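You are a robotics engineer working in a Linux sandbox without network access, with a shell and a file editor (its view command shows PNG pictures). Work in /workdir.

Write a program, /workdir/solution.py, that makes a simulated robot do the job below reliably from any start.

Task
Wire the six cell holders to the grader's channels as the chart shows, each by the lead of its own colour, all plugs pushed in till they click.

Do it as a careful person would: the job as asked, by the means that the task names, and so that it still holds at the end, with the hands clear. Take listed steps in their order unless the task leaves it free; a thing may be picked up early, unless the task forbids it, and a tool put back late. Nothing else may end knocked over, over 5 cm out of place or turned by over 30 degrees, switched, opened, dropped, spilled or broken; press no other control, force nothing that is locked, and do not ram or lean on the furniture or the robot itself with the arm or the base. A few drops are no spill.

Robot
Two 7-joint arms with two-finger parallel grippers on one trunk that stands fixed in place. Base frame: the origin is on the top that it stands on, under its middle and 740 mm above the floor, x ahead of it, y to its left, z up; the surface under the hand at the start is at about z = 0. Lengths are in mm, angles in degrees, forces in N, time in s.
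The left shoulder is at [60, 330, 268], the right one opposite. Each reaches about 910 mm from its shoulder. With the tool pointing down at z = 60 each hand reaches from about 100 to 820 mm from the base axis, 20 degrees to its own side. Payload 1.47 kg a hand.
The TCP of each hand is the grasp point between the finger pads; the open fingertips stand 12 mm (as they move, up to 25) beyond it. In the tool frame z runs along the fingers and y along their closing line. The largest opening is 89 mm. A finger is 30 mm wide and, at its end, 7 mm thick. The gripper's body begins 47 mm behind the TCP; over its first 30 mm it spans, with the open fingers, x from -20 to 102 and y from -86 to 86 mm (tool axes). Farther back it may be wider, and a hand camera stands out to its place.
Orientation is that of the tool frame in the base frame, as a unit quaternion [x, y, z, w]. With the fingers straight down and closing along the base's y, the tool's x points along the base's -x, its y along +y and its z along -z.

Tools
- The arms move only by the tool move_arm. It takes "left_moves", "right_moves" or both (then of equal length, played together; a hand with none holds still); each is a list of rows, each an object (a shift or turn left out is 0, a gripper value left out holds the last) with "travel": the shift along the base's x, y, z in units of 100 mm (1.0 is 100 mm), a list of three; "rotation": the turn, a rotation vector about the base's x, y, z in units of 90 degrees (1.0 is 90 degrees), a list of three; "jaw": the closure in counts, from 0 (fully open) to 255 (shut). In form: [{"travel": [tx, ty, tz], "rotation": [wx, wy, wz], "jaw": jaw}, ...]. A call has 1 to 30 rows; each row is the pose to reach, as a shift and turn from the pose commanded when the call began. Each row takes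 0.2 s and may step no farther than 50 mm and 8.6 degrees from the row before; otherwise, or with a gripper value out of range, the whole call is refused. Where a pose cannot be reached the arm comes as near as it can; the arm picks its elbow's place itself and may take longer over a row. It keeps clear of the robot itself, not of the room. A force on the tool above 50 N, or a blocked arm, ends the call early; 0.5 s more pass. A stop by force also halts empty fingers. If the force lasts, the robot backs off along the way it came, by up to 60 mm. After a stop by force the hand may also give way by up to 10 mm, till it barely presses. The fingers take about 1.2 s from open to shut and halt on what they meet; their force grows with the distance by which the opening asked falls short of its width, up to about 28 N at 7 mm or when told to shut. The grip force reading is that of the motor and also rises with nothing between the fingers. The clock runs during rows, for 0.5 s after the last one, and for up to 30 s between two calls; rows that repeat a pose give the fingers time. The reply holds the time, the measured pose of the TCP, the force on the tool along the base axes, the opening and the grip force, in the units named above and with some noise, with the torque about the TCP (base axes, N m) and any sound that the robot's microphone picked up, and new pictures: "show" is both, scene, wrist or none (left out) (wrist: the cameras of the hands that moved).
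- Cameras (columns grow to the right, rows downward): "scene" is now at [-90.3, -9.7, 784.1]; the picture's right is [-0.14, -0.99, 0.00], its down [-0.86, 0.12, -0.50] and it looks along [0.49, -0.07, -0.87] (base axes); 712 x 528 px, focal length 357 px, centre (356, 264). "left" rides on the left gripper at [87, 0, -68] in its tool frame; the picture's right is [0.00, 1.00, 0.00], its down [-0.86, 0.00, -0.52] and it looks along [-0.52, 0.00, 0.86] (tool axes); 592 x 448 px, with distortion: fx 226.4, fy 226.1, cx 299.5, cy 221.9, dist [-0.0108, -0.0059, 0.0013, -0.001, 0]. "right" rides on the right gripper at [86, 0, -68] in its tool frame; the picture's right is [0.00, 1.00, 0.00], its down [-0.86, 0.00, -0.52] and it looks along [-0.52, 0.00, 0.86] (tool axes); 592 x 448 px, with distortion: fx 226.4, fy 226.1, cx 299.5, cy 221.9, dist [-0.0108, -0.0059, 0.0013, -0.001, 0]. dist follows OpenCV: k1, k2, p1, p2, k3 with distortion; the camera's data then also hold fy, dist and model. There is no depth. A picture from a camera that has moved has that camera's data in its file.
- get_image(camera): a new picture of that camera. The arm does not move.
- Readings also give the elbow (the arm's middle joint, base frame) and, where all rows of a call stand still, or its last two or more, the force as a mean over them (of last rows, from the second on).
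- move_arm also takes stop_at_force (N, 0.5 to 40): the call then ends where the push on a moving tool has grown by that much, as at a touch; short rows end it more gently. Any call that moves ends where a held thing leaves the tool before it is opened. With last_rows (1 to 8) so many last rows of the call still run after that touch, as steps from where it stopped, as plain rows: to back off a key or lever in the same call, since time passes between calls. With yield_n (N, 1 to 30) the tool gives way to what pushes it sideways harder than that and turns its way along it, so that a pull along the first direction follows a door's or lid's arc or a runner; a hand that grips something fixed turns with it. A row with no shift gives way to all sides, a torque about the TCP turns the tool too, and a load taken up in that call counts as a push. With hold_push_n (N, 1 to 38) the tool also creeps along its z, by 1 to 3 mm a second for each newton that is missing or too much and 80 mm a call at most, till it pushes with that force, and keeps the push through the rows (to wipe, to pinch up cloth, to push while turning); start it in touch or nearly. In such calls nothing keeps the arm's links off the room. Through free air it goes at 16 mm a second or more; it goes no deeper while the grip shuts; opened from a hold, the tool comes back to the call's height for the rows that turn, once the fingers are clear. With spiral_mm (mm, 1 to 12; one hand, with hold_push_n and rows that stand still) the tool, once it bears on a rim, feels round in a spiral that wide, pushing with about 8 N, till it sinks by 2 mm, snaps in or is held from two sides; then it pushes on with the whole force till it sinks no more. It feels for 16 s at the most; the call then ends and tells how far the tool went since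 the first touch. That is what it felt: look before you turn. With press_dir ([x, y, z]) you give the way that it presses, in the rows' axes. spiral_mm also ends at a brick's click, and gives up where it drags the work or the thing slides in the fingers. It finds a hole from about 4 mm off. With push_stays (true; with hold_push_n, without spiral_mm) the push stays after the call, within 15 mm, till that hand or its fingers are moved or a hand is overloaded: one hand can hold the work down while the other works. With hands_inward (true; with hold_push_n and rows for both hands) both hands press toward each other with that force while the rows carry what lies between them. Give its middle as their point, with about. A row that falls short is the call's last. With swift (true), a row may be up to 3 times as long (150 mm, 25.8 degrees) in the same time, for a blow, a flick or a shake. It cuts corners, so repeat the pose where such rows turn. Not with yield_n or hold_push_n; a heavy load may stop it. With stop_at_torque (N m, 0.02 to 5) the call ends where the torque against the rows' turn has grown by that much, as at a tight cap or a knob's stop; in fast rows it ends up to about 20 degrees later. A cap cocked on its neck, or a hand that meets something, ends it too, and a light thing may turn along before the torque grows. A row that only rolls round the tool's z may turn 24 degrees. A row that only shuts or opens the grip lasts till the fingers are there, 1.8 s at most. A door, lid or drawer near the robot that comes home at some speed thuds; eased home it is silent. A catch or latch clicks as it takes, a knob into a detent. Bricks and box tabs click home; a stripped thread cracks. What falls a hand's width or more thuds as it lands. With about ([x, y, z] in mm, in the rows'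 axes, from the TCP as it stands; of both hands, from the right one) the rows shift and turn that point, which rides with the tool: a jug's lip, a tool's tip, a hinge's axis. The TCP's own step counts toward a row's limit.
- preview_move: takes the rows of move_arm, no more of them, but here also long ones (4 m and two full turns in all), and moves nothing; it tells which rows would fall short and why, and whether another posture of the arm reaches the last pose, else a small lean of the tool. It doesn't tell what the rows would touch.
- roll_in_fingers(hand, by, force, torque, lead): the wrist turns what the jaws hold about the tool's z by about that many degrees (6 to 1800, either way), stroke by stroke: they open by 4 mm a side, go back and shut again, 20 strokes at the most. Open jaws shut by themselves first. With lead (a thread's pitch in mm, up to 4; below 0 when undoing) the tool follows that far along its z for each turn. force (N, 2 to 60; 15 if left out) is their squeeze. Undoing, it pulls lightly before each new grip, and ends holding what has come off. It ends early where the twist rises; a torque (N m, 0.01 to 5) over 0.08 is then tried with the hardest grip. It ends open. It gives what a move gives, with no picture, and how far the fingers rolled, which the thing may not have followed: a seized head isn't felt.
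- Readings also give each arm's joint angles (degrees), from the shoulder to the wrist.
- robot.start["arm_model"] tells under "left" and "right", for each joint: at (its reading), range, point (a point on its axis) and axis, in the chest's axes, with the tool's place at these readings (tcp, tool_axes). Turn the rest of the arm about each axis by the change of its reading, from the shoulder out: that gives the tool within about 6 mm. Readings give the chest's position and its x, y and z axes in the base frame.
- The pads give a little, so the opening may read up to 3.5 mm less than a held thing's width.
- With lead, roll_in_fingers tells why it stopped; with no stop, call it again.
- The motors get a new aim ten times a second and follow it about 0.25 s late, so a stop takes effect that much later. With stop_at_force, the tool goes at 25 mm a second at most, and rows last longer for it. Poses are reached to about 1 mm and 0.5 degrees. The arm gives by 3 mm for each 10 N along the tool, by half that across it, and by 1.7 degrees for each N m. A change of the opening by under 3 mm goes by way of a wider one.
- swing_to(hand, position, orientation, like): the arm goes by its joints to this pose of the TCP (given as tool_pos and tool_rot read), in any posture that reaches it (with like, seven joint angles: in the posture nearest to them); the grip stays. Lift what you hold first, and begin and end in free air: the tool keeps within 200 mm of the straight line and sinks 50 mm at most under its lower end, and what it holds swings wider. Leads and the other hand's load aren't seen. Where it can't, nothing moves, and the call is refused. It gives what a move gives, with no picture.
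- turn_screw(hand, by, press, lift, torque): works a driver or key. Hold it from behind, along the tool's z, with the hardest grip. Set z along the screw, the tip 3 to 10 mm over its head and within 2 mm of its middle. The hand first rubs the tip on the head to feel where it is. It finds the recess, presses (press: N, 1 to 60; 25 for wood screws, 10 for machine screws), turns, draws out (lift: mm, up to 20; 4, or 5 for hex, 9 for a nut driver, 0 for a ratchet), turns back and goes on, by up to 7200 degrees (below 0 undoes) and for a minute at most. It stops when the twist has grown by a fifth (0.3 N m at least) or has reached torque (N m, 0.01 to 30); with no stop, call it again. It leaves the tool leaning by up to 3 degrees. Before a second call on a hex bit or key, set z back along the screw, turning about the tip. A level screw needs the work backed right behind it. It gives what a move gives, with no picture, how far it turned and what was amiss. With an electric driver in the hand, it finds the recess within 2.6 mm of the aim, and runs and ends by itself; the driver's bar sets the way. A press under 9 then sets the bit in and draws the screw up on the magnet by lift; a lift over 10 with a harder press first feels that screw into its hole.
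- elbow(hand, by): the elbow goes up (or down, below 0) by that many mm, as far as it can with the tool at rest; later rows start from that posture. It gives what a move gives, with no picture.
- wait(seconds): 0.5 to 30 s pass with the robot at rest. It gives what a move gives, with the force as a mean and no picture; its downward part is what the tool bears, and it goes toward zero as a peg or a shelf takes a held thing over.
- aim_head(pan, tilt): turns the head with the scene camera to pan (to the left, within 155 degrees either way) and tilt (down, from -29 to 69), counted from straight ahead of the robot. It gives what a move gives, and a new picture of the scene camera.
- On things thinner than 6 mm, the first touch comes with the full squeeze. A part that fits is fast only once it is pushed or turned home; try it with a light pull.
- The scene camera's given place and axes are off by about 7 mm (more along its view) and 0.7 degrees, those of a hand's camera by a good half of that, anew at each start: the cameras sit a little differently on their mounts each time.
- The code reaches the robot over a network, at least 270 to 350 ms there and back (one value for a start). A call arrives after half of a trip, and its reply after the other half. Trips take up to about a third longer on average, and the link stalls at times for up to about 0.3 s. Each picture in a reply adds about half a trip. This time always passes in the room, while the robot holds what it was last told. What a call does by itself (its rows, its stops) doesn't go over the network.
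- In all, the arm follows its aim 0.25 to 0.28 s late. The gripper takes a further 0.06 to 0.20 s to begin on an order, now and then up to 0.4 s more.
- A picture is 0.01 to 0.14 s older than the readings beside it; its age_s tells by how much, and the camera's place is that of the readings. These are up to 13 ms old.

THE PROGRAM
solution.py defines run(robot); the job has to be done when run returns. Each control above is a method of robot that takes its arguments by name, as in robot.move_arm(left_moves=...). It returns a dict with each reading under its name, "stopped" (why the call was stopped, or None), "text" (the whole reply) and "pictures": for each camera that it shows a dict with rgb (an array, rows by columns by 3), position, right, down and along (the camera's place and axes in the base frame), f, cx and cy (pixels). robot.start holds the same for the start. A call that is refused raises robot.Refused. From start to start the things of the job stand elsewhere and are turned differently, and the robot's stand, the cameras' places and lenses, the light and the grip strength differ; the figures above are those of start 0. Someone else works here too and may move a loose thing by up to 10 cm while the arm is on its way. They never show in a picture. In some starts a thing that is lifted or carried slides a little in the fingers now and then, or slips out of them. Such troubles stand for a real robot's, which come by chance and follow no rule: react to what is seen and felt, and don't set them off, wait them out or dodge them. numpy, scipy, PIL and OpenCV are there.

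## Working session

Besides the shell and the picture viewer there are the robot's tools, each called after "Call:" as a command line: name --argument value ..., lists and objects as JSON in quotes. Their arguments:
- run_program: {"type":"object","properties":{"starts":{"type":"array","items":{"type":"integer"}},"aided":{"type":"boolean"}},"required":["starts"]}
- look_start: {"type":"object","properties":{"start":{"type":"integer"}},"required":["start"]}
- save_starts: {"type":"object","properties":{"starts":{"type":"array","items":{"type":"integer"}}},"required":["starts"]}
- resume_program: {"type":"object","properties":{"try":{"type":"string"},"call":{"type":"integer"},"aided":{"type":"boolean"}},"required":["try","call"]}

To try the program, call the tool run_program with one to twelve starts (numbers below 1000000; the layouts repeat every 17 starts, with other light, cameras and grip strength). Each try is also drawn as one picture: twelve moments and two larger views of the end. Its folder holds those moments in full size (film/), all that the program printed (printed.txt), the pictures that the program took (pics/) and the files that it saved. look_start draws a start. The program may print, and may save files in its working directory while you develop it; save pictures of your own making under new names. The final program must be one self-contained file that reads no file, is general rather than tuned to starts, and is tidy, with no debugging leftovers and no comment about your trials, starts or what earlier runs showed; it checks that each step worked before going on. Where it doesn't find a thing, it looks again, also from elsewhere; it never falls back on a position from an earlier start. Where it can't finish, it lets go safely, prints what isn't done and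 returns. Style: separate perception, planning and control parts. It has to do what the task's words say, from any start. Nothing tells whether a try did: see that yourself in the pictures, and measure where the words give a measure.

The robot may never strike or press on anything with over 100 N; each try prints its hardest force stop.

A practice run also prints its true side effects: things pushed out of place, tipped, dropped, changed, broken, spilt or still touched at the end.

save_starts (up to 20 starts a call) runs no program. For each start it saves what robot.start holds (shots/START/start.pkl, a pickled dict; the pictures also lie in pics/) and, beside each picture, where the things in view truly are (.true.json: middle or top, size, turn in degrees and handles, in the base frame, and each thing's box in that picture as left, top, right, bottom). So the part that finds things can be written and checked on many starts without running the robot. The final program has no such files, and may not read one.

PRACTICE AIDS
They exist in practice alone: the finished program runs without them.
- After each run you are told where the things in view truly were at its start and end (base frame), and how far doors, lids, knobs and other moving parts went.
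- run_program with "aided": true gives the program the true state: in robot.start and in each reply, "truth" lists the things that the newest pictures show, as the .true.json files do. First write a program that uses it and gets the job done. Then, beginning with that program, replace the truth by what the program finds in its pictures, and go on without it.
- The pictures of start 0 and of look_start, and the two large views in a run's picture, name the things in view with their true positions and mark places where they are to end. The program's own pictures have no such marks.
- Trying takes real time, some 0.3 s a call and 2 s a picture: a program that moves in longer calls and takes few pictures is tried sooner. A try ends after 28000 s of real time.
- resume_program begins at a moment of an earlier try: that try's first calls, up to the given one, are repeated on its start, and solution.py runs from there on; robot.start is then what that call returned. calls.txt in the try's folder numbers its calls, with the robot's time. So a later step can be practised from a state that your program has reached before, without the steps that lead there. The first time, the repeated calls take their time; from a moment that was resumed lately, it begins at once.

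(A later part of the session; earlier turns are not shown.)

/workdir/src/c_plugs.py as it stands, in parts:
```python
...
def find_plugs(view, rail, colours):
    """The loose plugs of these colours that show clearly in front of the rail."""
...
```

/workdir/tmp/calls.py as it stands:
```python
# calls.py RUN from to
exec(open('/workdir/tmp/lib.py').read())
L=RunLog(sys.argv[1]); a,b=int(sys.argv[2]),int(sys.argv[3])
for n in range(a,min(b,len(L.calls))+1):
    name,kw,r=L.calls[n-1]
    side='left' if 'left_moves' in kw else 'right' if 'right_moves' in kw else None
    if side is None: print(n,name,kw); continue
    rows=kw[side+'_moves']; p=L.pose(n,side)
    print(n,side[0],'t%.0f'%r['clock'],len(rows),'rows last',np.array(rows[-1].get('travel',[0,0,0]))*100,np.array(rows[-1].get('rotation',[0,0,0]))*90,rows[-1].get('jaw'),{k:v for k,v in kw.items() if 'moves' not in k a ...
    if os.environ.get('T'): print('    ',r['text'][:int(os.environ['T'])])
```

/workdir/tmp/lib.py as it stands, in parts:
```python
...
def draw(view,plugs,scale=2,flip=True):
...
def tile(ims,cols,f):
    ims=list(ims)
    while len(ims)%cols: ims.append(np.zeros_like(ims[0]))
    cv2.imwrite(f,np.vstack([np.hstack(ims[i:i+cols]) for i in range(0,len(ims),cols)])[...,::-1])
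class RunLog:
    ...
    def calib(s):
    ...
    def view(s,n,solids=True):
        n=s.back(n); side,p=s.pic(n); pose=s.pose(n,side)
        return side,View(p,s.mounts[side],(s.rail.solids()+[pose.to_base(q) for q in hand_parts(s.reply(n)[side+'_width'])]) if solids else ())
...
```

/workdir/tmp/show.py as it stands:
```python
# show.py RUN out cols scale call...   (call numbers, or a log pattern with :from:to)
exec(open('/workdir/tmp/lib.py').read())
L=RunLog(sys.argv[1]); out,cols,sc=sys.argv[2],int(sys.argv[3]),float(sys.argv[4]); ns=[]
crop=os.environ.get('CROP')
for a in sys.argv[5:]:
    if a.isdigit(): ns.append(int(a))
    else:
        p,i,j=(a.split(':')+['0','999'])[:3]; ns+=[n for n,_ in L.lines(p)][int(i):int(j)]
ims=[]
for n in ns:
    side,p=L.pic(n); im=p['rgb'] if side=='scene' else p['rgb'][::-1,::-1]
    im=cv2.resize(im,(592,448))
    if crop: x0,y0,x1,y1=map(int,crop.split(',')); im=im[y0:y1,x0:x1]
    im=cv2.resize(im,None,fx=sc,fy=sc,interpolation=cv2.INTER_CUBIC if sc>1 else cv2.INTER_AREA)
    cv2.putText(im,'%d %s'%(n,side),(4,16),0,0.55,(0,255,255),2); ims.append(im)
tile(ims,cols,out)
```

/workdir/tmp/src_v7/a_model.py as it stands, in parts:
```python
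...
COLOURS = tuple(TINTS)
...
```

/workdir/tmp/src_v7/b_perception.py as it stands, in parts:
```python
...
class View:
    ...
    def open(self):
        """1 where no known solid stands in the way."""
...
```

```bash
cd /workdir; cat src/b_perception.py; cat dev/build.sh dev/wrap.py
```

```text
# ======================================================================================
# Perception
# ======================================================================================


def ramp(values, low, high):
    return np.clip((values - low) / (high - low), 0.0, 1.0)


def plane_grid(origin, across, down, size, step):
    """Rows by columns of points on a plane."""
    columns, rows = np.meshgrid(np.arange(0, size[0] + step / 2, step),
                                np.arange(0, size[1] + step / 2, step))
    return origin + columns[..., None] * np.asarray(across) + rows[..., None] * np.asarray(down)


class View:
    """A picture with its camera, and what each pixel's colour tells."""

    def __init__(self, picture, mount=None, solids=()):
        """mount corrects the camera's place (mm) and turn (degrees); solids hide the bench."""
        self.picture = picture
        self.rgb = picture["rgb"]
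        self.solids = solids
        given = np.array([picture["right"], picture["down"], picture["along"]], float).T
        self.frame = Frame(np.array(picture["position"], float),
                           Rotation.from_matrix(given).as_matrix())
        if mount is not None:
            twist = Rotation.from_rotvec(mount[3:], degrees=True).as_matrix()
            self.frame = self.frame.carrying(Frame(mount[:3], twist))
        self.focal = np.array([picture["f"], picture.get("fy", picture["f"])])
        self.centre = np.array([picture["cx"], picture["cy"]])
        self.distortion = np.array(picture.get("dist", np.zeros(5)), float)

    def project(self, points):
        """Pixels of points; those far outside the field of view land well off the picture."""
        local = self.frame.to_local(points)
        flat = local[..., :2] / np.maximum(local[..., 2:], 1.0)
        x, y = flat[..., 0], flat[..., 1]
        squared = np.minimum(x * x + y * y, 3.0)
        k1, k2, p1, p2, k3 = self.distortion
        gain = 1 + squared * (k1 + squared * (k2 + squared * k3))
        xc, yc = np.clip(x, -2, 2), np.clip(y, -2, 2)
        bent = np.stack([x * gain + 2 * p1 * xc * yc + p2 * (squared + 2 * xc * xc),
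                         y * gain + p1 * (squared + 2 * yc * yc) + 2 * p2 * xc * yc], -1)
        return bent * self.focal + self.centre

    def pixels_per_mm(self, point):
        return self.focal[0] / max(self.frame.to_local(point)[2], 1.0)

    def sample(self, image, points):
        """The image's values at the points, 0 off the picture."""
        points = np.asarray(points, float)
        pixels = np.clip(self.project(points).reshape(-1, 2), -9, 9999).astype(np.float32)
        count, width = len(pixels), 1024
        pixels = np.pad(pixels, ((0, -count % width), (0, 0))).reshape(-1, width, 2)
        values = cv2.remap(image, pixels, None, cv2.INTER_LINEAR)
        return values.reshape((-1,) + image.shape[2:])[:count].reshape(
            points.shape[:-1] + image.shape[2:])

    @cached_property
    def open(self):
        """1 where no known solid stands in the way."""
        mask = np.ones(self.rgb.shape[:2], np.uint8)
        for solid in self.solids:
            local = self.frame.to_local(edge_points(solid))
            local = local[local[:, 2] > 5]
            if len(local) > 2:
                unbent = local[:, :2] / local[:, 2:] * self.focal + self.centre
                cv2.fillConvexPoly(mask, cv2.convexHull(unbent.round().astype(np.int32)), 0)
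        pixels = np.dstack(np.indices(mask.shape)[::-1])
        rays = np.dstack([(pixels - self.centre) / self.focal, np.ones(mask.shape)])
        unbent = 2 * pixels - self.project(self.frame.to_base(100 * rays))
        mask = cv2.remap(mask, np.float32(unbent), None, cv2.INTER_NEAREST, borderMode=cv2.BORDER_REPLICATE)
        return cv2.erode(mask, np.ones((3, 3))).astype(np.float32)

    @cached_property
    def brightness(self):
        return self.rgb.max(2).astype(np.float32)

    @cached_property
    def relative(self):
        """The picture as a multiple of the bench top's colour."""
        bench = plane_grid([440, 380, 0], [0, -1, 0], [-1, 0, 0], (800, 320), 5)
        rgb = self.rgb.astype(np.float32)
        seen = self.sample(rgb, bench)[self.sample(self.open, bench) > 0.99]
        if len(seen) < 100:
            seen = rgb[self.open > 0]
        return rgb / np.maximum(np.median(seen, 0), 1).astype(np.float32)

    @cached_property
    def colours(self):
        """For each lead colour, how much of each pixel it fills (0 to 1)."""
        relative = self.relative
        level = relative.mean(2)
        tints = np.array([TINTS[name] for name in COLOURS[:-1]], np.float32)
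        hues = tints - tints.mean(1, keepdims=True)
        lengths = np.linalg.norm(hues, axis=1)
        along = (relative - level[..., None]) @ (hues / lengths[:, None]).T
        nearest = along.argmax(2)
        maps = {}
        for i, name in enumerate(COLOURS[:-1]):
            amount = along[..., i] / lengths[i]
            purity = amount * (tints[i].mean() + 0.1) / (level + 0.1)
            maps[name] = np.minimum(ramp(purity, 0.32, 0.72), ramp(amount, 0.12, 0.40)) * (nearest == i)
        whiteness = relative / np.float32(TINTS["white"])
        grey = ramp(whiteness.min(2) / (whiteness.max(2) + 0.01), 0.83, 0.91)
        fringes = cv2.dilate(np.maximum(maps["blue"], maps["purple"]), np.ones((5, 5)))
        shaded = grey * ramp(whiteness.min(2), 0.40, 0.50) * (1 - ramp(fringes, 0.1, 0.4))
        maps["white"] = np.maximum(ramp(whiteness.min(2), 0.55, 0.80), shaded)
        return {name: image.astype(np.float32) for name, image in maps.items()}

    @cached_property
    def any_colour(self):
        return np.max(list(self.colours.values()), 0)

    @cached_property
    def dark(self):
        """How much of each pixel is black plastic."""
        return (ramp(self.relative.max(2), 0.78, 0.45) * (1 - self.any_colour)).astype(np.float32)


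def fine_peak(score, peak):
    """A peak's column and row to a fraction of a step."""
    padded = np.pad(score, 1, mode="reflect")
    row, column = peak[0] + 1, peak[1] + 1
    return np.array(peak[::-1]) + [
        (a - c) / min(2 * (a - 2 * b + c), -1e-9)
        for a, b, c in (padded[row, column - 1:column + 2], padded[row - 1:row + 2, column])]


def edge_points(solid, steps=5):
    """Points on the lines between all corners of a convex solid."""
    first, second = np.triu_indices(len(solid), 1)
    shares = np.linspace(0, 1, steps)[:, None, None]
    return (solid[first] * (1 - shares) + solid[second] * shares).reshape(-1, 3)


# ---- the rail and the chart ----------------------------------------------------------


def find_rail(view):
    """The rail by the coloured patches that its holders' lids and fronts make, or None."""
    step, patch, patch_middle = 4.0, (15, 35), 33.0
    shifts = np.round(-SOCKET_Y[list(HOLDERS)] / step).astype(int)
    best = (0.0,)
    for heading in np.arange(-40, 41, 2.0):
        around = level_frame([500, 0, SOCKET_HEIGHT + 21], heading)
        grid = around.to_base(plane_grid([300, 700, 0], [0, -1, 0], [-1, 0, 0], (1400, 600), step))
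        lids = np.array([cv2.blur(view.sample(view.colours[name], grid), patch)
                         for name in COLOURS])
        slots = np.array([np.roll(lids, -shift, 2) for shift in shifts])
        score = (slots.max(0) + 0.05).prod(0) * (slots.max(1) + 0.05).prod(0)
        row, column = np.unravel_index(score.argmax(), score.shape)
        if score[row, column] > best[0]:
            best = (score[row, column], heading, grid[row, column], slots[:, :, row, column])
    if len(best) == 1:
        return None
    _, heading, middle, fills = best
    slots, names = linear_sum_assignment(-fills)
    if np.sort(fills[slots, names])[0] < 0.3:
        return None
    origin = np.r_[(middle - patch_middle * direction(heading))[:2], SOCKET_HEIGHT]
    return Rail(level_frame(origin, heading),
                {HOLDERS[slot]: COLOURS[name] for slot, name in zip(slots, names)})


def read_chart(view, rail):
    """The colours of the chart's rows from the top down, or None."""
    step, swatch = 2.0, (21, 9)
    down = -turn("y", CHART_LEAN) @ UP
    top = CHART_FOOT - 300 * down + [0, 200, 0]
    grid = rail.frame.to_base(plane_grid(top, [0, -1, 0], down, (400, 330), step))
    places = {}
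    for name in COLOURS[:-1]:
        fill = cv2.blur(view.sample(view.colours[name], grid), swatch)
        fill = cv2.GaussianBlur(fill, (0, 0), 2)
        if fill.max() < 0.6:
            return None
        places[name] = np.array(np.unravel_index(fill.argmax(), fill.shape), float)
    order = sorted(places, key=lambda name: places[name][0])
    spots = np.array([places[name] for name in order])
    gaps = np.diff(spots[:, 0])
    rows = np.r_[0, np.cumsum(np.round(gaps / np.median(gaps)))].astype(int)
    slope, start = np.polyfit(rows, spots, 1)
    if len(set(rows)) < 5 or rows[-1] > 5 or np.abs(spots - start - np.outer(rows, slope)).max() > 4:
        return None
    if rows[-1] == 5:
        white_row = min(set(range(6)) - set(rows))
    else:
        grey = view.sample(view.brightness, grid)
        white_row = max((-1, 5), key=lambda row: empty_box_match(grey, start + row * slope))
    return [name for _, name in sorted(zip(np.r_[rows, white_row], order + ["white"]))]


def empty_box_match(grey, middle):
    """How well an outlined, blank swatch shows near a place of the flattened chart."""
    box = np.ones((19, 35), np.float32)
    cv2.rectangle(box, (3, 2), (31, 16), 0, 1)
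    patch = cv2.getRectSubPix(grey, (43, 25), (float(middle[1]), float(middle[0])))
    return cv2.matchTemplate(patch, cv2.GaussianBlur(box, (0, 0), 1), cv2.TM_CCOEFF_NORMED).max()


# ---- sockets, and the hand cameras' true places ---------------------------------------


def snap_rail(view, rail):
    """Shift and turn a roughly known rail onto the dark discs of the grader's sockets."""
    discs = np.c_[np.zeros(6), SOCKET_Y[list(CHANNELS)], np.zeros(6)][:, None]
    inside, outside = discs + ring(0, 7.0, 8), discs + ring(0, 13.0, 8)
    shifts = np.array(list(product(np.arange(-30, 31, 2.0), np.arange(-26, 27, 2.0), [0.0])))
    best = (0.0, None)
    for twist in np.arange(-4, 4.1, 1.0):
        frame = level_frame(rail.frame.origin, rail.frame.heading + twist)
        dark, light = (view.sample(view.brightness, frame.to_base(part + shifts[:, None, None]))
                       for part in (inside, outside))
        score = (light.min(2) / (dark.max(2) + light.min(2) + 1) - 0.5).clip(0).mean(1)
        if score.max() > best[0]:
            best = (score.max(), Frame(frame.to_base(shifts[score.argmax()]), frame.axes))
    return Rail(best[1], rail.holder_colours) if best[0] > 0.08 else None


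def sight_socket(view, rail, index, reach):
    """The pixel of a socket's middle, looked for within reach of where it should be, or None."""
    step = 0.25
    radius = 10.0 if index in CHANNELS else 3.3
    half = round((radius + 3) / step)
    span = half + round(reach / step)
    socket = rail.socket(index)
    grid = socket.to_base(plane_grid([0, span * step, span * step], [0, -1, 0], [0, 0, -1],
                                     (2 * span * step,) * 2, step))
    rim = socket.to_base(ring(0, radius + 4))
    if view.sample(view.open, rim).min() < 0.99 or view.pixels_per_mm(socket.origin) * radius < 2.2:
        return None
    axis = np.arange(-half, half + 1) * step
    disc = ramp(np.hypot(*np.meshgrid(axis, axis)), radius - step, radius + step)
    disc = cv2.GaussianBlur(disc.astype(np.float32), (0, 0), 0.5 / step)
    score = cv2.matchTemplate(view.sample(view.brightness, grid), disc, cv2.TM_CCOEFF_NORMED)
    row, column = np.unravel_index(score.argmax(), score.shape)
    if score.max() < 0.85 or min(row, column) == 0 or max(row, column) == len(score) - 1:
        return None
    offset = (fine_peak(score, (row, column)) + half - span) * step
    return view.project(socket.to_base([0, -offset[0], -offset[1]]))


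def calibrate(shots, rail):
    """Fit the rail and the hand cameras' mounts to the sockets that the shots show.

    shots holds (side, picture, solids). Returns the rail, the mounts by side and the number of
    sightings by side that agree with the fit.
    """
    sides = sorted({side for side, _, _ in shots})
    count = len(SOCKET_Y)
    rough = rail.frame

    def unpack(values):
        frame = level_frame(rough.origin + values[:3], rough.heading + values[3])
        offsets = values[4:4 + 3 * count].reshape(count, 3)
        return (Rail(frame, rail.holder_colours, offsets),
                dict(zip(sides, values[4 + 3 * count:].reshape(-1, 6))))

    spread = np.r_[50, 50, 20, 10, np.full(3 * count, 0.5), [6, 6, 6, 1, 1, 1] * len(sides)]
    values = np.zeros(len(spread))
    for reach in (11.0, 5.0, 2.5):
        fitted, mounts = unpack(values)
        sightings = []
        for side, picture, solids in shots:
            view = View(picture, mounts[side], solids)
            seen = {i: sight_socket(view, fitted, i, reach)
                    for i in (CHANNELS if reach > 5 else range(count))}
            seen = {i: pixel for i, pixel in seen.items() if pixel is not None}
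            if seen:
                sightings.append((side, picture, list(seen), np.array(list(seen.values()))))
        if not sightings:
            return rail, mounts, dict.fromkeys(sides, 0)

        def misses(trial):
            fitted, mounts = unpack(trial)
            places = np.array([fitted.socket(i).origin for i in range(count)])
            return [View(picture, mounts[side]).project(places[seen]) - pixels
                    for side, picture, seen, pixels in sightings]

        values = least_squares(
            lambda trial: np.r_[np.concatenate(misses(trial)).ravel() / 0.25, trial / spread],
            values, loss="soft_l1", x_scale=spread, max_nfev=40).x
    agreeing = dict.fromkeys(sides, 0)
    for (side, *_), miss in zip(sightings, misses(values)):
        agreeing[side] += int((np.linalg.norm(miss, axis=1) < 0.8).sum())
    return *unpack(values), agreeing

#!/bin/sh
# build.sh [extra.py]: development build of solution.py
cd /workdir
cat src/[a-z]_*.py $1 dev/wrap.py > solution.py && python -c "import ast;ast.parse(open('solution.py').read())" && wc -l solution.py


# ---------------- development wrapper ----------------
import pickle as _pickle, time as _time, traceback as _tb
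np.set_printoptions(precision=1, suppress=True, linewidth=220, legacy='1.25')
_CALLS = []
_LOG = open('log.txt', 'w')
MOST_ROUNDS = globals().get('DEV_ROUNDS', 26)
def log(*a):
    print('[%d]' % len(_CALLS), *[round(x, 2) if isinstance(x, (float, np.floating)) else x for x in a], flush=True, file=_LOG)
def dev_look(job):
    job.rig.robot.get_image(camera='scene')
def _strip(r):
    r = dict(r)
    r['pictures'] = {k: {a: b for a, b in v.items() if a != 'rgb'} for k, v in r.get('pictures', {}).items()}
    return r
class _Tap:
    def __init__(s, robot):
        s.r = robot; s.start = robot.start; s.Refused = robot.Refused
    def __getattr__(s, name):
        def f(**kw):
            r = getattr(s.r, name)(**kw)
            _CALLS.append((name, kw, _strip(r)))
            if r.get('heard') and 'hold_push_n' not in kw: log('HEARD', r['heard'])
            if r.get('stopped') and 'hold_push_n' not in kw: log('STOPPED', r['stopped'])
            return r
        return f
_run = globals().get('dev_run', run)
def run(robot):
    t = _time.time()
    try:
        _run(_Tap(robot))
    except Exception:
        print(_tb.format_exc())
    finally:
        _pickle.dump((_strip(robot.start), _CALLS), open('log.pkl', 'wb'))
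        print('real', round(_time.time() - t), 'cpu', round(_time.process_time()), 'calls', len(_CALLS), 'clock', _CALLS[-1][2].get('clock') if _CALLS else 0)
```

```bash
cd /workdir; J=0 python tmp/calls.py 024_start38 525 560 | cut -c1-260; echo; python tmp/rounds.py 024 | tail -60 | cut -c1-260
```

```text
525 l t1764 3 rows last [ 0.   0.  52.1] [0. 0. 0.] None {'stop_at_force': 3.5} -> [379.8  23.4  77.4] [-0.   0.9  0.8] w 39.3 F [-2.2, 1.1, -0.1]  stopped in row 1 (left hand): the force on the tool changed  [  35    9    9  134   -4   37 -132]
526 l t1765 4 rows last [0 0 0] [0 0 0] None {} -> [379.6  22.1  77.8] [-0.   1.1  0.8] w 35.7 F [-4.1, -1.0, -0.7]   [  35    9    9  134   -4   37 -132]
527 l t1767 1 rows last [0 0 0] [0 0 0] 130 {} -> [379.9  23.1  77.4] [-0.2  0.9  0.8] w 43.2 F [-3.4, 1.6, 0.2]   [  35    9    9  134   -4   37 -133]
528 l t1768 1 rows last [1.  0.1 0.2] [ 0.1 -0.2  0.2] None {} -> [379.8  23.2  77.3] [-0.1  1.1  0.9] w 43.4 F [-5.4, -0.9, -1.2]   [  35    9    9  134   -5   37 -132]
529 l t1771 3 rows last [-0.7  0.1 52.5] [ 0.   0.  -0.2] None {'stop_at_force': 3.5} -> [380.9  22.8 129.6] [0.3 1.4 0.8] w 43.4 F [-0.9, -0.3, 0.4]   [  35    3   10  131   -3   46 -133]
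530 l t1772 2 rows last [ 0.8 -0.3 30.1] [-0.1 -0.2  0.3] None {} -> [381.6  22.7 159.9] [0.3 1.4 0.8] w 43.4 F [0.9, -0.2, -0.7]   [  35    0   10  129   -2   51 -134]
531 l t1775 11 rows last [-91.1 447.2 160. ] [-1.4  0.8 59.7] None {} -> [290.4 470.4 320.8] [60.1 -0.4 -0.2] w 43.4 F [0.4, 0.5, -0.9]   [   2  -46  -22  136  -15   88 -133]
532 r t1778 12 rows last [  83.2  421.8 -214.8] [ 0.   0.  59.5] 175 {} -> [373.3 -48.3 106.1] [-0.3 -0.   0.1] w 27.7 F [0.2, -0.2, 0.5]   [  21    2   21  137   -1   41 -137]
533 r t1781 2 rows last [  0.1   0.1 -34.1] [-0.  -0.   0.1] None {'stop_at_force': 11.0} -> [372.9 -46.1  70.6] [-0.1 -0.   0. ] w 27.7 F [0.0, 0.3, 0.3]   [  22    7   20  138   -4   35 -135]
534 r t1782 1 rows last [ 0.2 -0.6  0.4] [0. 0. 0.] None {} -> [374.2 -47.7  72.1] [-0.  -0.   0.1] w 27.7 F [0.3, -0.3, -0.3]   [  21    7   20  138   -4   35 -135]
535 r t1784 7 rows last [ -0.2  -0.1 -16.1] [-0. -0.  0.] None {'stop_at_force': 6} -> [374.1 -49.1  56. ] [ 0.  -0.   0.1] w 27.7 F [0.1, -0.4, -0.5]   [  21    9   20  139   -6   33 -134]
536 r t1786 1 rows last [0 0 0] [0 0 0] 255 {} -> [373.8 -47.6  56.1] [0.1 0.  0.2] w 13.2 F [0.5, 2.1, -0.5]   [  22    9   20  139   -6   32 -134]
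537 r t1803 15 rows last [0 0 0] [0 0 0] None {'hold_push_n': 20.0, 'spiral_mm': 1} -> [376.3 -47.9  57.5] [ 1.2 -3.3  0.1] w 13.2 F [-5.6, 4.2, -5.2]   [  19   11   22  136   -3   36 -138]
538 r t1805 1 rows last [0 0 0] [0 0 0] 175 {} -> [376.3 -47.9  57.5] [ 1.  -3.3  0.3] w 27.9 F [0.4, 0.6, 0.0]   [  19   11   22  136   -3   36 -138]
539 r t1807 3 rows last [ 0.   0.  72.5] [ 0.1  0.  -0.1] None {'stop_at_force': 3.5} -> [380.1 -48.8  89.5] [ 0.4 -2.6  0.6] w 28.1 F [-6.0, -1.1, 4.5]  stopped in row 2 (right hand): the force on the tool changed [  18    6   22  135    0   41 -140]
540 r t1809 4 rows last [0 0 0] [0 0 0] None {} -> [380.2 -48.8  89.5] [ 0.4 -2.7  0.5] w 28.1 F [-8.1, -1.4, 5.1]   [  18    6   22  135    0   41 -140]
541 r t1811 1 rows last [0 0 0] [0 0 0] 152 {} -> [380.1 -48.6  89.9] [ 0.4 -2.7  0.6] w 36.1 F [-0.4, 0.5, -0.9]   [  18    6   22  135    0   41 -140]
542 r t1812 2 rows last [ -3.8   0.8 -15.9] [-0.3  0.6  0.7] None {} -> [379.6 -49.   83.3] [ 0.4 -3.2  0.2] w 36.1 F [-0.7, -0.2, -0.3]  stopped in row 2 (right hand): the force on the tool passed  [  18    7   22  135   -1   41 -139]
543 r t1814 2 rows last [ 0.   0.  36.7] [0. 0. 0.] None {} -> [377.8 -47.7 121. ] [ 0.4 -3.2  0.4] w 36.1 F [-0.5, -0.6, -0.7]   [  18    2   23  133    2   47 -141]
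544 r t1815 2 rows last [ -5.6 -42.7 -14.4] [-0.3 -3.2 -0.3] 175 {} -> [373.1 -89.8 105.5] [ 0.3  0.1 -0. ] w 28.2 F [0.2, 0.0, 0.3]   [  16   -3   21  143    2   40 -144]
545 r t1817 2 rows last [  0.1  -0.5 -33.9] [ 0.   0.  -0.1] None {'stop_at_force': 11.0} -> [373.6 -92.1  72. ] [ 0.3  0.1 -0. ] w 28.2 F [-0.6, 0.2, 0.1]   [  16    2   21  144   -1   34 -142]
546 r t1819 7 rows last [ -0.1   0.2 -16. ] [ 0.   0.  -0.1] None {'stop_at_force': 6} -> [374. -92.  56.] [ 0.3  0.1 -0. ] w 28.2 F [-0.5, 0.4, 0.4]   [  16    5   21  144   -3   31 -141]
547 r t1821 1 rows last [0 0 0] [0 0 0] 255 {} -> [374.  -90.4  56.1] [-0.   0.1  0.1] w 13.3 F [-0.9, 2.6, 0.0]   [  16    5   21  144   -3   31 -140]
548 r t1832 15 rows last [0 0 0] [0 0 0] None {'hold_push_n': 20.0, 'spiral_mm': 1} -> [375.8 -91.   56.9] [ 0.8 -1.8  0.6] w 12.8 F [-0.7, 0.8, 1.0]  stopped in row 15 (right hand): it sank and bears again, or  [  15    5   21  143   -1   33 -144]
549 r t1833 1 rows last [0 0 0] [0 0 0] 175 {} -> [375.8 -91.   56.9] [ 0.9 -1.8  0.6] w 27.8 F [-0.3, 0.4, 0.0]   [  15    6   21  143   -1   33 -144]
550 r t1837 3 rows last [ 0.   0.  73.1] [ 0.  -0.   0.1] None {'stop_at_force': 3.5} -> [375.7 -89.7 131.1] [ 0.9 -1.7  0.7] w 27.8 F [-0.4, 0.7, 0.2]   [  15   -5   21  140    5   46 -148]
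551 r t1838 2 rows last [ -2.3 -43.7 -24.4] [-0.6 -1.8 -0.9] 175 {} -> [ 373.9 -133.6  107.3] [-0.  -0.   0.1] w 27.8 F [-0.2, 0.6, 0.0]   [  13   -8   19  147    4   40 -151]
552 r t1841 2 rows last [ -0.1  -0.2 -34.4] [-0. -0.  0.] None {'stop_at_force': 11.0} -> [ 373.5 -133.5   72.1] [ 0. -0.  0.] w 27.8 F [-0.3, 0.5, -0.4]   [  13   -2   19  149    1   33 -149]
553 r t1843 7 rows last [ -0.   -0.2 -16. ] [0. 0. 0.] None {'stop_at_force': 6} -> [ 373.7 -134.8   54.8] [0.  0.1 0. ] w 27.8 F [0.5, -0.8, -0.7]   [  13    1   19  150    0   30 -148]
554 r t1844 1 rows last [0 0 0] [0 0 0] 255 {} -> [ 373.6 -133.8   55.1] [0.2 0.1 0.1] w 13.0 F [-0.7, 3.3, -0.7]   [  13    1   19  150    0   30 -148]
555 r t1862 15 rows last [0 0 0] [0 0 0] None {'hold_push_n': 20.0, 'spiral_mm': 1} -> [ 374.1 -133.4   55.2] [-0.1 -0.2 -0.5] w 13.0 F [-6.1, -2.7, 1.6]   [  12    1   20  149   -1   30 -147]
556 r t1864 1 rows last [0 0 0] [0 0 0] 175 {} -> [ 374.  -133.4   55.1] [-0.1 -0.2 -0.3] w 27.9 F [0.2, 0.2, 0.3]   [  12    1   20  149   -1   30 -147]
557 r t1868 3 rows last [-0.1  0.  74.8] [ 0.1 -0.  -0. ] None {'stop_at_force': 3.5} -> [ 376.7 -131.6  129.9] [-0.1 -0.   1.1] w 27.9 F [0.8, -0.1, -0.7]   [  13  -11   18  146    6   44 -153]
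558 r t1869 3 rows last [ -1.6 -44.6 -24. ] [-0.1 -0.2  0.2] 175 {} -> [ 375.5 -178.4  106.6] [-0.1 -0.   1.1] w 27.9 F [-0.1, -0.6, -0.3]   [  11  -12   14  152    6   40 -159]
559 r t1871 2 rows last [ -0.7   0.3 -34.2] [-0.3 -0.   0. ] None {'stop_at_force': 11.0} -> [ 374.6 -177.2   72.6] [-0.  -0.   0.5] w 27.9 F [-0.8, -0.9, 0.9]   [  11   -6   15  153    4   33 -157]
560 r t1872 1 rows last [-0.4 -0.1 -0.2] [-0.1 -0.   0. ] None {} -> [ 374.6 -177.6   72.5] [ 0.  -0.1  0.5] w 27.9 F [-0.2, -0.2, -0.5]   [  11   -6   15  153    4   33 -157]

  163 P blu(252,-37,-99) r>6 @166 down[-3,1,1] g13.4 (-2.25,0.0) OK
  183 P blu(292,-45,-105) r>2 @186 sw10 slid[0,1,0] g12.7 (-3.25,-1.0) OK swing
  203 P yel(354,-118,87) l>5 @207 g13.1 (-1.75,0.0) OK swing
  248 P gre(348,118,-102) r>7 @251 sw15 h21 !!cables lie about the plug
  252 D gre(314,210,-104) l>76 @257 h0 * g3.2
  277 P gre(381,118,-72) r>7 @281 b0.55/0.55 roll25 h30 !!cables lie about the plug
  282 P gre(242,164,-153) r>7 @286 g13.2 haul [313.6 -174.6 551.4] (-3.5,-6.0) OK
  311 P gre(292,116,60) r>10 @314 dip10 z12 b0.79/0.67 sw49 slid[-1,1,3] g13.1 (2.75,0.0) OK swing END [0, 1, 2, 3, 4, 5, 6, 7, 8, 9, 10, 11] failed 
== 024_start43
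  19 P pur(301,-204,84) l>8 @23 g13.3 (-3.0,-1.0) OK swing
  131 P red(401,-5,-96) r>4 @135 roll16 * g14.4 (-4.25,-1.0) OK
  152 D whi(327,-120,133) l>76 @156 h0 g2.5 swing
  176 D whi(342,-130,136) l>92 @179 h0 down[-2,0,1] g2.7
  197 P whi(312,-113,150) l>3 @201 dip20 z13 g13.3 (-2.25,7.0) OK swing
  219 P whi(273,-70,141) l>1 @222 dip-10 sw59 * slid[0,1,0] g0.0 !!the fingers did not close on the plug alone
  232 P whi(321,-88,159) l>1 @236 dip-10 roll-16 h20 !!cables lie about the plug swing
  239 D whi(348,-183,1) l>156 @242 h0 g3.8
  261 P whi(282,73,33) l>1 @264 dip-10 g13.2 (-4.0,10.0) OK
  280 P yel(374,-98,114) l>5 @283 sw40 slid[-1,0,0] g13.1 (-1.5,0.0) OK
  302 P yel(412,-83,120) r>9 @306 roll22 h1 g14.6 (-2.5,0.0) OK
  325 P blu(169,30,-108) r>6 @328 g12.8 (-2.5,-1.0) OK swing
  345 P blu(260,-128,-105) r>2 @348 h1 g13.4 (-2.0,1.0) OK END [0, 1, 2, 3, 4, 5, 6, 7, 8, 9, 10, 11] failed 
== 024_start44
  58 P red(336,11,-96) r>4 @62 g13.4 (0.0,1.0) OK swing
  117 P yel(411,-97,99) r>9 @121 roll19 h1 g14.5 (-0.5,0.0) OK
  157 P pur(216,-134,75) r>11 @161 h2 g12.7 (-0.25,0.0) OK
  193 P gre(274,90,-84) l>10 @197 sw10 slid[0,0,0] g13.2 (0.25,-1.0) OK
  231 P blu(236,131,-81) l>2 @235 sw15 slid[0,0,0] g13.3 (-1.75,1.0) OK swing END [0, 1, 2, 3, 4, 5, 6, 7, 8, 9, 10, 11] failed 
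== 024_start45
  19 P gre(331,78,-66) r>7 @22 h1 down[1,2,0] g12.7 (-0.75,0.0) OK
  39 P gre(292,60,-42) r>10 @43 h4 g13.1 (-0.75,1.0) OK
  62 P whi(311,-126,87) l>3 @66 sw50 slid[0,0,-2] g12.9 (-2.75,0.0) OK swing
  85 P whi(275,-156,84) l>1 @88 sw15 slid[1,2,1] g13.3 (-0.25,-5.0) OK
  106 P red(372,-97,-60) l>0 @109 down[1,2,0] g13.2 (-1.0,2.0) OK
  169 P blu(256,48,-48) r>2 @172 dip-10 z9 h2 down[1,-1,-2] g13.4 (-0.5,0.0) OK
  232 P pur(220,-221,78) r>8 @235 b0.61/0.67 sw55 slid[0,-2,-1] g12.8 (2.0,-2.0) OK swing
  256 P pur(269,-239,87) r>11 @259 sw35 slid[0,-1,1] g13.3 (2.0,-2.0) OK END [0, 1, 2, 3, 4, 5, 6, 7, 8, 9, 10, 11] failed 
== 024_start47
  37 P red(417,11,-90) l>0 @41 roll-22 h7 g14.7 (-2.25,-2.0) OK
  57 P whi(285,-157,75) l>3 @60 down[0,-1,-2] g12.6 (-3.25,0.0) OK
  136 P gre(333,-31,-96) r>7 @139 sw15 slid[0,-1,0] g13.2 (-2.75,-1.0) OK
  154 D gre(352,81,152) l>188 @158 h0 * down[2,1,0] g3.8 swing
  176 P gre(289,-8,87) r>10 @180 dip10 z13 sw59 h6 slid[-1,1,0] g13.3 (3.0,11.0) NOCLICK [6.9 -0. 7.9] (3.5,5.0) NOCLICK [7. -1.7 5.5] lay aside [359. -209.8 22.3] *
  217 P gre(370,-214,141) r>10 @220 g18.8 (-2.5,16.0) OK
  257 P pur(218,-10,114) r>11 @260 h4 g12.9 (1.25,-1.0) OK swing
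  280 P blu(198,65,-111) r>6 @283 g12.8 (-2.75,-1.0) OK swing
  300 P blu(384,524,-27) l>2 @304 dip-15 z10 sw39 slid[0,1,0] g0.0 !!the fingers did not close on the plug alone
  314 P blu(236,53,-117) r>2 @318 h2 g13.2 (-2.75,-1.0) OK END [0, 1, 2, 3, 4, 5, 6, 7, 8, 9, 10, 11] failed 
== 024_start49
  41 P whi(290,-43,84) l>1 @44 h4 g13.2 (-1.25,1.0) OK
  80 P gre(380,15,-111) r>10 @83 h2 INDIRECT g12.8 lay aside [308.7 5.4 29.7] * swing
  98 P gre(315,-2,-9) r>10 @102 dip10 z10 h5 g18.3 (3.0,-3.0) OK
  118 P red(324,-94,-93) r>4 @121 sw25 slid[1,1,0] g13.1 (-0.5,3.0) OK
  178 P blu(243,92,-69) r>2 @181 dip-10 z11 h1 g13.3 (0.75,8.0) OK swing
  199 P yel(372,-206,111) r>5 @202 h2 g13.4 (0.25,-1.0) OK
  218 P yel(420,-190,57) r>9 @221 roll16 h17 !!cables lie about the plug
  222 P yel(432,-33,0) r>5 g12.9 <pop> note unplugged 1.48 ['pop'] haul [315.5 -234.6 552. ] (1.0,1.0) OK
  245 P yel(312,-206,-63) r>9 @249 pull0 g13.1 (-1.25,1.0) OK
  268 P pur(231,-150,102) l>8 @272 b0.78/0.59 sw50 slid[0,0,0] g13.2 (-1.0,0.0) OK swing
  290 P pur(184,-159,102) r>11 @294 h1 down[0,0,-2] g13.2 (0.25,0.0) OK END [0, 1, 2, 3, 4, 5, 6, 7, 8, 9, 10, 11] failed 
```

```bash
cd /workdir; ls; ls tmp | head -100; cat tmp/lib.py; cat tmp/calls.py
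```

```text
dev
pics
runs
shots
solution.py
src
start0
tmp
a.png
b.png
brief.sh
c.png
calls.py
cam.py
dry.py
e60.py
e61.py
ed.py
ev1.py
ev1_0.pkl
ev1_1.pkl
ev1b.py
grid.py
held.pkl
held.py
lib.py
look.py
lookmap.py
m0.png
m1.png
mkset.py
mont.py
new1.py
o.png
o2.png
ov.py
rounds.py
seq.py
set.pkl
show.py
src_v2
src_v3
src_v4
src_v5
src_v6
src_v7
t.py
t1.py
t10.py
t11.py
t12.py
t13.py
t14.py
t15.py
t16.py
t17.py
t2.py
t20.py
t21.py
t22.py
t3.py
t30.py
t31.py
t32.py
t4.py
t40.py
t41.py
t5.py
t50.py
t51.py
t52.py
t53.py
t54.py
t55.py
t6.py
t7.py
t8.py
t9.py
tr.py
z.png
import json,glob,pickle,time,sys,os
exec(''.join(open(f).read() for f in sorted(glob.glob('/workdir/src/[a-z]_*.py'))))
np.set_printoptions(precision=1,suppress=True,linewidth=200)
def loadpic(f):
    d=json.load(open(f+'.json')); d['rgb']=cv2.imread(f+'.png')[...,::-1].copy(); return d
def draw(view,plugs,scale=2,flip=True):
    im=cv2.resize(view.rgb,None,fx=scale,fy=scale,interpolation=cv2.INTER_CUBIC)
    op=cv2.resize(view.open,None,fx=scale,fy=scale,interpolation=cv2.INTER_NEAREST)
    im=(im*(0.6+0.4*op[...,None])).astype(np.uint8)
    for p in plugs:
        for part in (PLUG_BODY,PLUG_BOOT):
            px=(view.project(p.frame.to_base(part))+.5)*scale-.5
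            cv2.polylines(im,[cv2.convexHull((px*16).astype(np.int32))],True,(0,255,255),1,cv2.LINE_AA,4)
    if flip: im=im[::-1,::-1].copy()
    for p in plugs:
        px=(view.project(p.frame.origin)+.5)*scale
        if flip: px=np.array(im.shape[1::-1])-px
        cv2.putText(im,'%.2f %.2f'%(p.body,p.boot),(int(px[0])+15,int(px[1])-12),0,0.45,(0,0,0),1,cv2.LINE_AA)
    return im
def tile(ims,cols,f):
    ims=list(ims)
    while len(ims)%cols: ims.append(np.zeros_like(ims[0]))
    cv2.imwrite(f,np.vstack([np.hstack(ims[i:i+cols]) for i in range(0,len(ims),cols)])[...,::-1])
class RunLog:
    def __init__(s,d):
        s.d=d if d.startswith('runs') else glob.glob('/workdir/runs/%s*'%d)[0]
        s.start,s.calls=pickle.load(open(s.d+'/log.pkl','rb'))
        s.text=open(s.d+('/log.txt' if os.path.exists(s.d+'/log.txt') else '/printed.txt')).read()
        s.files=sorted(glob.glob(s.d+'/pics/*.png'))
        fs=sorted((f for f in s.files if not os.path.basename(f).startswith('000')),key=lambda f:int(os.path.basename(f).split('_')[0]))
        s.pics=dict(zip([i+1 for i,c in enumerate(s.calls) if c[2].get('pictures')],[f[:-4] for f in fs]))
    def reply(s,n): return s.calls[n-1][2]
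    def back(s,n):
        while not s.reply(n).get('pictures'): n-=1
        return n
    def pic(s,n):
        r=s.reply(s.back(n)); side,p=next(iter(r['pictures'].items()))
        return side,loadpic(s.pics[s.back(n)])
    def pose(s,n,side):
        r=s.reply(n); return Frame(np.array(r[side+'_tool_pos'],float),Rotation.from_quat(r[side+'_tool_rot']).as_matrix())
    def lines(s,pat):
        import re
        return [(int(m.group(1)),m.group(2)) for m in re.finditer(r'^\[(\d+)\] (.*)$',s.text,re.M) if re.match(pat,m.group(2))]
    def calib(s):
        f=s.d+'/calib.pkl'
        if not os.path.exists(f):
            n=s.lines('calibrated')[0][0]; shots=[]
            for i in range(1,n+1):
                if s.reply(i)['pictures']:
                    side,p=s.pic(i)
                    if side=='scene': rail=find_rail(View(p)); continue
                    shots.append((side,p,[s.pose(i,side).to_base(q) for q in hand_parts(s.reply(i)[side+'_width'])]))
            rail=snap_rail(View(shots[0][1]),rail); rail,m,a=calibrate(shots,rail)
            pickle.dump((rail.frame.origin,rail.frame.heading,rail.holder_colours,rail.offsets,m),open(f,'wb'))
        o,h,c,off,s.mounts=pickle.load(open(f,'rb')); s.rail=Rail(level_frame(o,h),c,off)
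    def view(s,n,solids=True):
        n=s.back(n); side,p=s.pic(n); pose=s.pose(n,side)
        return side,View(p,s.mounts[side],(s.rail.solids()+[pose.to_base(q) for q in hand_parts(s.reply(n)[side+'_width'])]) if solids else ())
def log(*a):
    if os.environ.get('V'): print(*a)
# calls.py RUN from to
exec(open('/workdir/tmp/lib.py').read())
L=RunLog(sys.argv[1]); a,b=int(sys.argv[2]),int(sys.argv[3])
for n in range(a,min(b,len(L.calls))+1):
    name,kw,r=L.calls[n-1]
    side='left' if 'left_moves' in kw else 'right' if 'right_moves' in kw else None
    if side is None: print(n,name,kw); continue
    rows=kw[side+'_moves']; p=L.pose(n,side)
    print(n,side[0],'t%.0f'%r['clock'],len(rows),'rows last',np.array(rows[-1].get('travel',[0,0,0]))*100,np.array(rows[-1].get('rotation',[0,0,0]))*90,rows[-1].get('jaw'),{k:v for k,v in kw.items() if 'moves' not in k and k not in('press_dir',) and v!='none'},'->',p.origin,Arm(side,level_frame([60,330*SIDES[side],268],0)).angles(p),'w',r[side+'_width'],'F',r[side+'_force'],r.get('heard') or '',(r['stopped'] or '')[:int(os.environ.get('W',60))], np.array(r[side+'_joint angles']).round().astype(int) if os.environ.get('J') else '')
    if os.environ.get('T'): print('    ',r['text'][:int(os.environ['T'])])
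```

```bash
cd /workdir; cat tmp/look.py; grep -n "" runs/024_start47*/log.txt | sed -n '/\[29[0-9]\]/p;/\[30[0-9]\]/p' | cut -c1-220; python tmp/show.py 024_start47 tmp/a.png 2 1.3 300,301,302,303
```

```text
# look.py RUN out [pattern-index...]: the three close views of each 'close look' with the refit and the cloud
exec(open('/workdir/tmp/lib.py').read())
import re
def close_views(L,n):
    ns=[]; k=n
    while len(ns)<3: k=L.back(k); ns.insert(0,k); k-=1
    vs=[L.view(k)[1] for k in ns]
    seated=[int(re.search(r'\] (\d+) True',[t for m,t in L.lines('task Pick') if m<k][-1]).group(1)) for k,t in L.lines('pushed') if k<n and 'snap' in t]
    for v in vs: v.solids=list(v.solids)+[L.rail.seated_plug(i).to_base(PLUG_ROOM) for i in seated]
    return vs
def task_before(L,n):
    t=[t for m,t in L.lines('task') if m<n][-1]; m=re.match(r'task (\w+) (\w+) \[(.*?)\] (\S+)',t)
    return m.group(1),m.group(2),np.array(m.group(3).split(),float),float(m.group(4))
RGB=dict(red=(255,0,0),yellow=(255,255,0),green=(0,200,0),blue=(0,80,255),purple=(200,0,255),white=(255,255,255))
def panel(L,n,S=260):
    kind,c,p,h=task_before(L,n); vs=close_views(L,n); b=L.rail.bench_z
    if kind=='Pick': plug=fit_plug(vs,c,p,b,18); fr=level_frame(plug.frame.origin,plug.frame.heading)
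    else: plug=None; fr=level_frame(p,h)
    cab=find_cables(vs,fr,b); ims=[]
    for v in vs:
        ctr=v.project(fr.origin); sc=S/130
        dim=(v.rgb*(0.55+0.45*v.open[...,None])).astype(np.uint8)
        im=cv2.resize(cv2.getRectSubPix(dim,(130,130),tuple(ctr)),(S,S),interpolation=cv2.INTER_CUBIC)
        for part in (PLUG_BODY,PLUG_BOOT) if plug else ():
            px=(v.project(plug.frame.to_base(part))-ctr+64.5+.5)*sc-.5
            cv2.polylines(im,[cv2.convexHull((px*16).astype(np.int32))],True,(0,255,255),1,cv2.LINE_AA,4)
        ims.append(im[::-1,::-1].copy())
    top=np.full((S,S,3),70,np.uint8); side=top.copy(); k=S/140
    keep=about_plug(cab,plug) if plug else None
    for name,pts in cab.items():
        for q in pts:
            x,y,z=fr.to_local(q); used=keep is None or (np.abs(keep-q).sum(1)<1e-6).any()
            col=tuple(int(a*(1 if used else .55)) for a in RGB[name])
            cv2.circle(top,(int(S/2-y*k),int(S*.55-x*k)),1,col,-1)
            if abs(y)<25: cv2.circle(side,(int(S*.45+x*k),int(S-30-(q[2]-b)*k*1.5)),1,col,-1)
    cv2.rectangle(top,(int(S/2-21*k),int(S*.55-8.5*k)),(int(S/2+21*k),int(S*.55+21.5*k)),(0,255,255),1); cv2.line(side,(0,S-30),(S,S-30),(0,0,0))
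    cv2.putText(side,'%s:%d %s %s'%(L.d[5:],n,kind,c),(2,14),0,0.45,(0,255,255),1)
    if plug: cv2.putText(side,'b %.2f %.2f dip %d z %.0f'%(plug.body,plug.boot,plug.frame.dip,plug.frame.origin[2]-b),(2,32),0,0.45,(0,255,255),1)
    nxt=[t for m,t in L.lines('grasp|gripped|SETBACK|cable |held|task') if m>=n]
    for i,t in enumerate(nxt[:4]):
        if t.startswith('task'): break
        cv2.putText(side,re.sub(r'grasp \[.*?\]|opening|direct| +(?= )|indrance','',t)[:36],(2,50+16*i),0,0.4,(255,255,255),1)
    return np.hstack(ims+[top,side])
if __name__=='__main__':
    rows=[]
    for a in sys.argv[2:]:
        d,_,ns=a.partition(':'); L=RunLog(d); L.calib()
        for n in map(int,ns.split(',')) if ns else [n for n,_ in L.lines('close look|cable [(N]')]: rows.append(panel(L,n))
    tile(rows,1,sys.argv[1])
140:[293] edges [59. 56. 44. 75. 73.]
141:[293] held 13.1 (-2.75, -1.0) [-6.3 -0.  18.9]
142:[296] pushed [ 2.6 -0.1 -1.8] ['snap'] 12.8
143:[299] swing [316.   57.8 253.5] [  21.5    1.5   32.8  110.7    5.1   72.1 -127.5]
144:[300] plugs [('blue', 236.0, 52.0, -117, 1.0), ('blue', 384.0, 524.0, -27, 0.8)]
145:[300] ranks {'blue': 0.0}
146:[300] task Pick blue [383.7 523.9   6.7] -27.0 left [153.  -0.   0.] 2 True cost -1207.11 
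147:[304] close look [369.4 535.1  10.1] 63.0 dip -15.0 0.99 -0.34
148:[304] grasp [63. 15.  0.] opening 28.0 z 31.85 sweep 38.64 hindrance 0.12 direct True
149:[309] down [-0.9 -0.1  0.5] [-0.4, -0.5, 0.8]Traceback (most recent call last):
  File "/workdir/tmp/show.py", line 16, in <module>
    tile(ims,cols,out)
    ~~~~^^^^^^^^^^^^^^
  File "<string>", line 23, in tile
    return _nx.concatenate(arrs, 0, dtype=dtype, casting=casting)
           ~~~~~~~~~~~~~~~^^^^^^^^^^^^^^^^^^^^^^^^^^^^^^^^^^^^^^^
ValueError: need at least one array to concatenate
```

```bash
cd /workdir; cat > tmp/t60.py <<'E'
exec(open('/workdir/tmp/lib.py').read())
L=RunLog(sys.argv[1]); L.calib(); ims=[]
for n in map(int,sys.argv[2].split(',')):
    side,v=L.view(n); cols=sys.argv[3].split(',') if len(sys.argv)>3 else COLOURS
    ims.append(draw(v,find_plugs(v,L.rail,cols),1.5))
tile(ims,min(2,len(ims)),'tmp/a.png')
E
python tmp/t60.py 024_start47 300,302,303,304 blue
```

```text
(no output)
```

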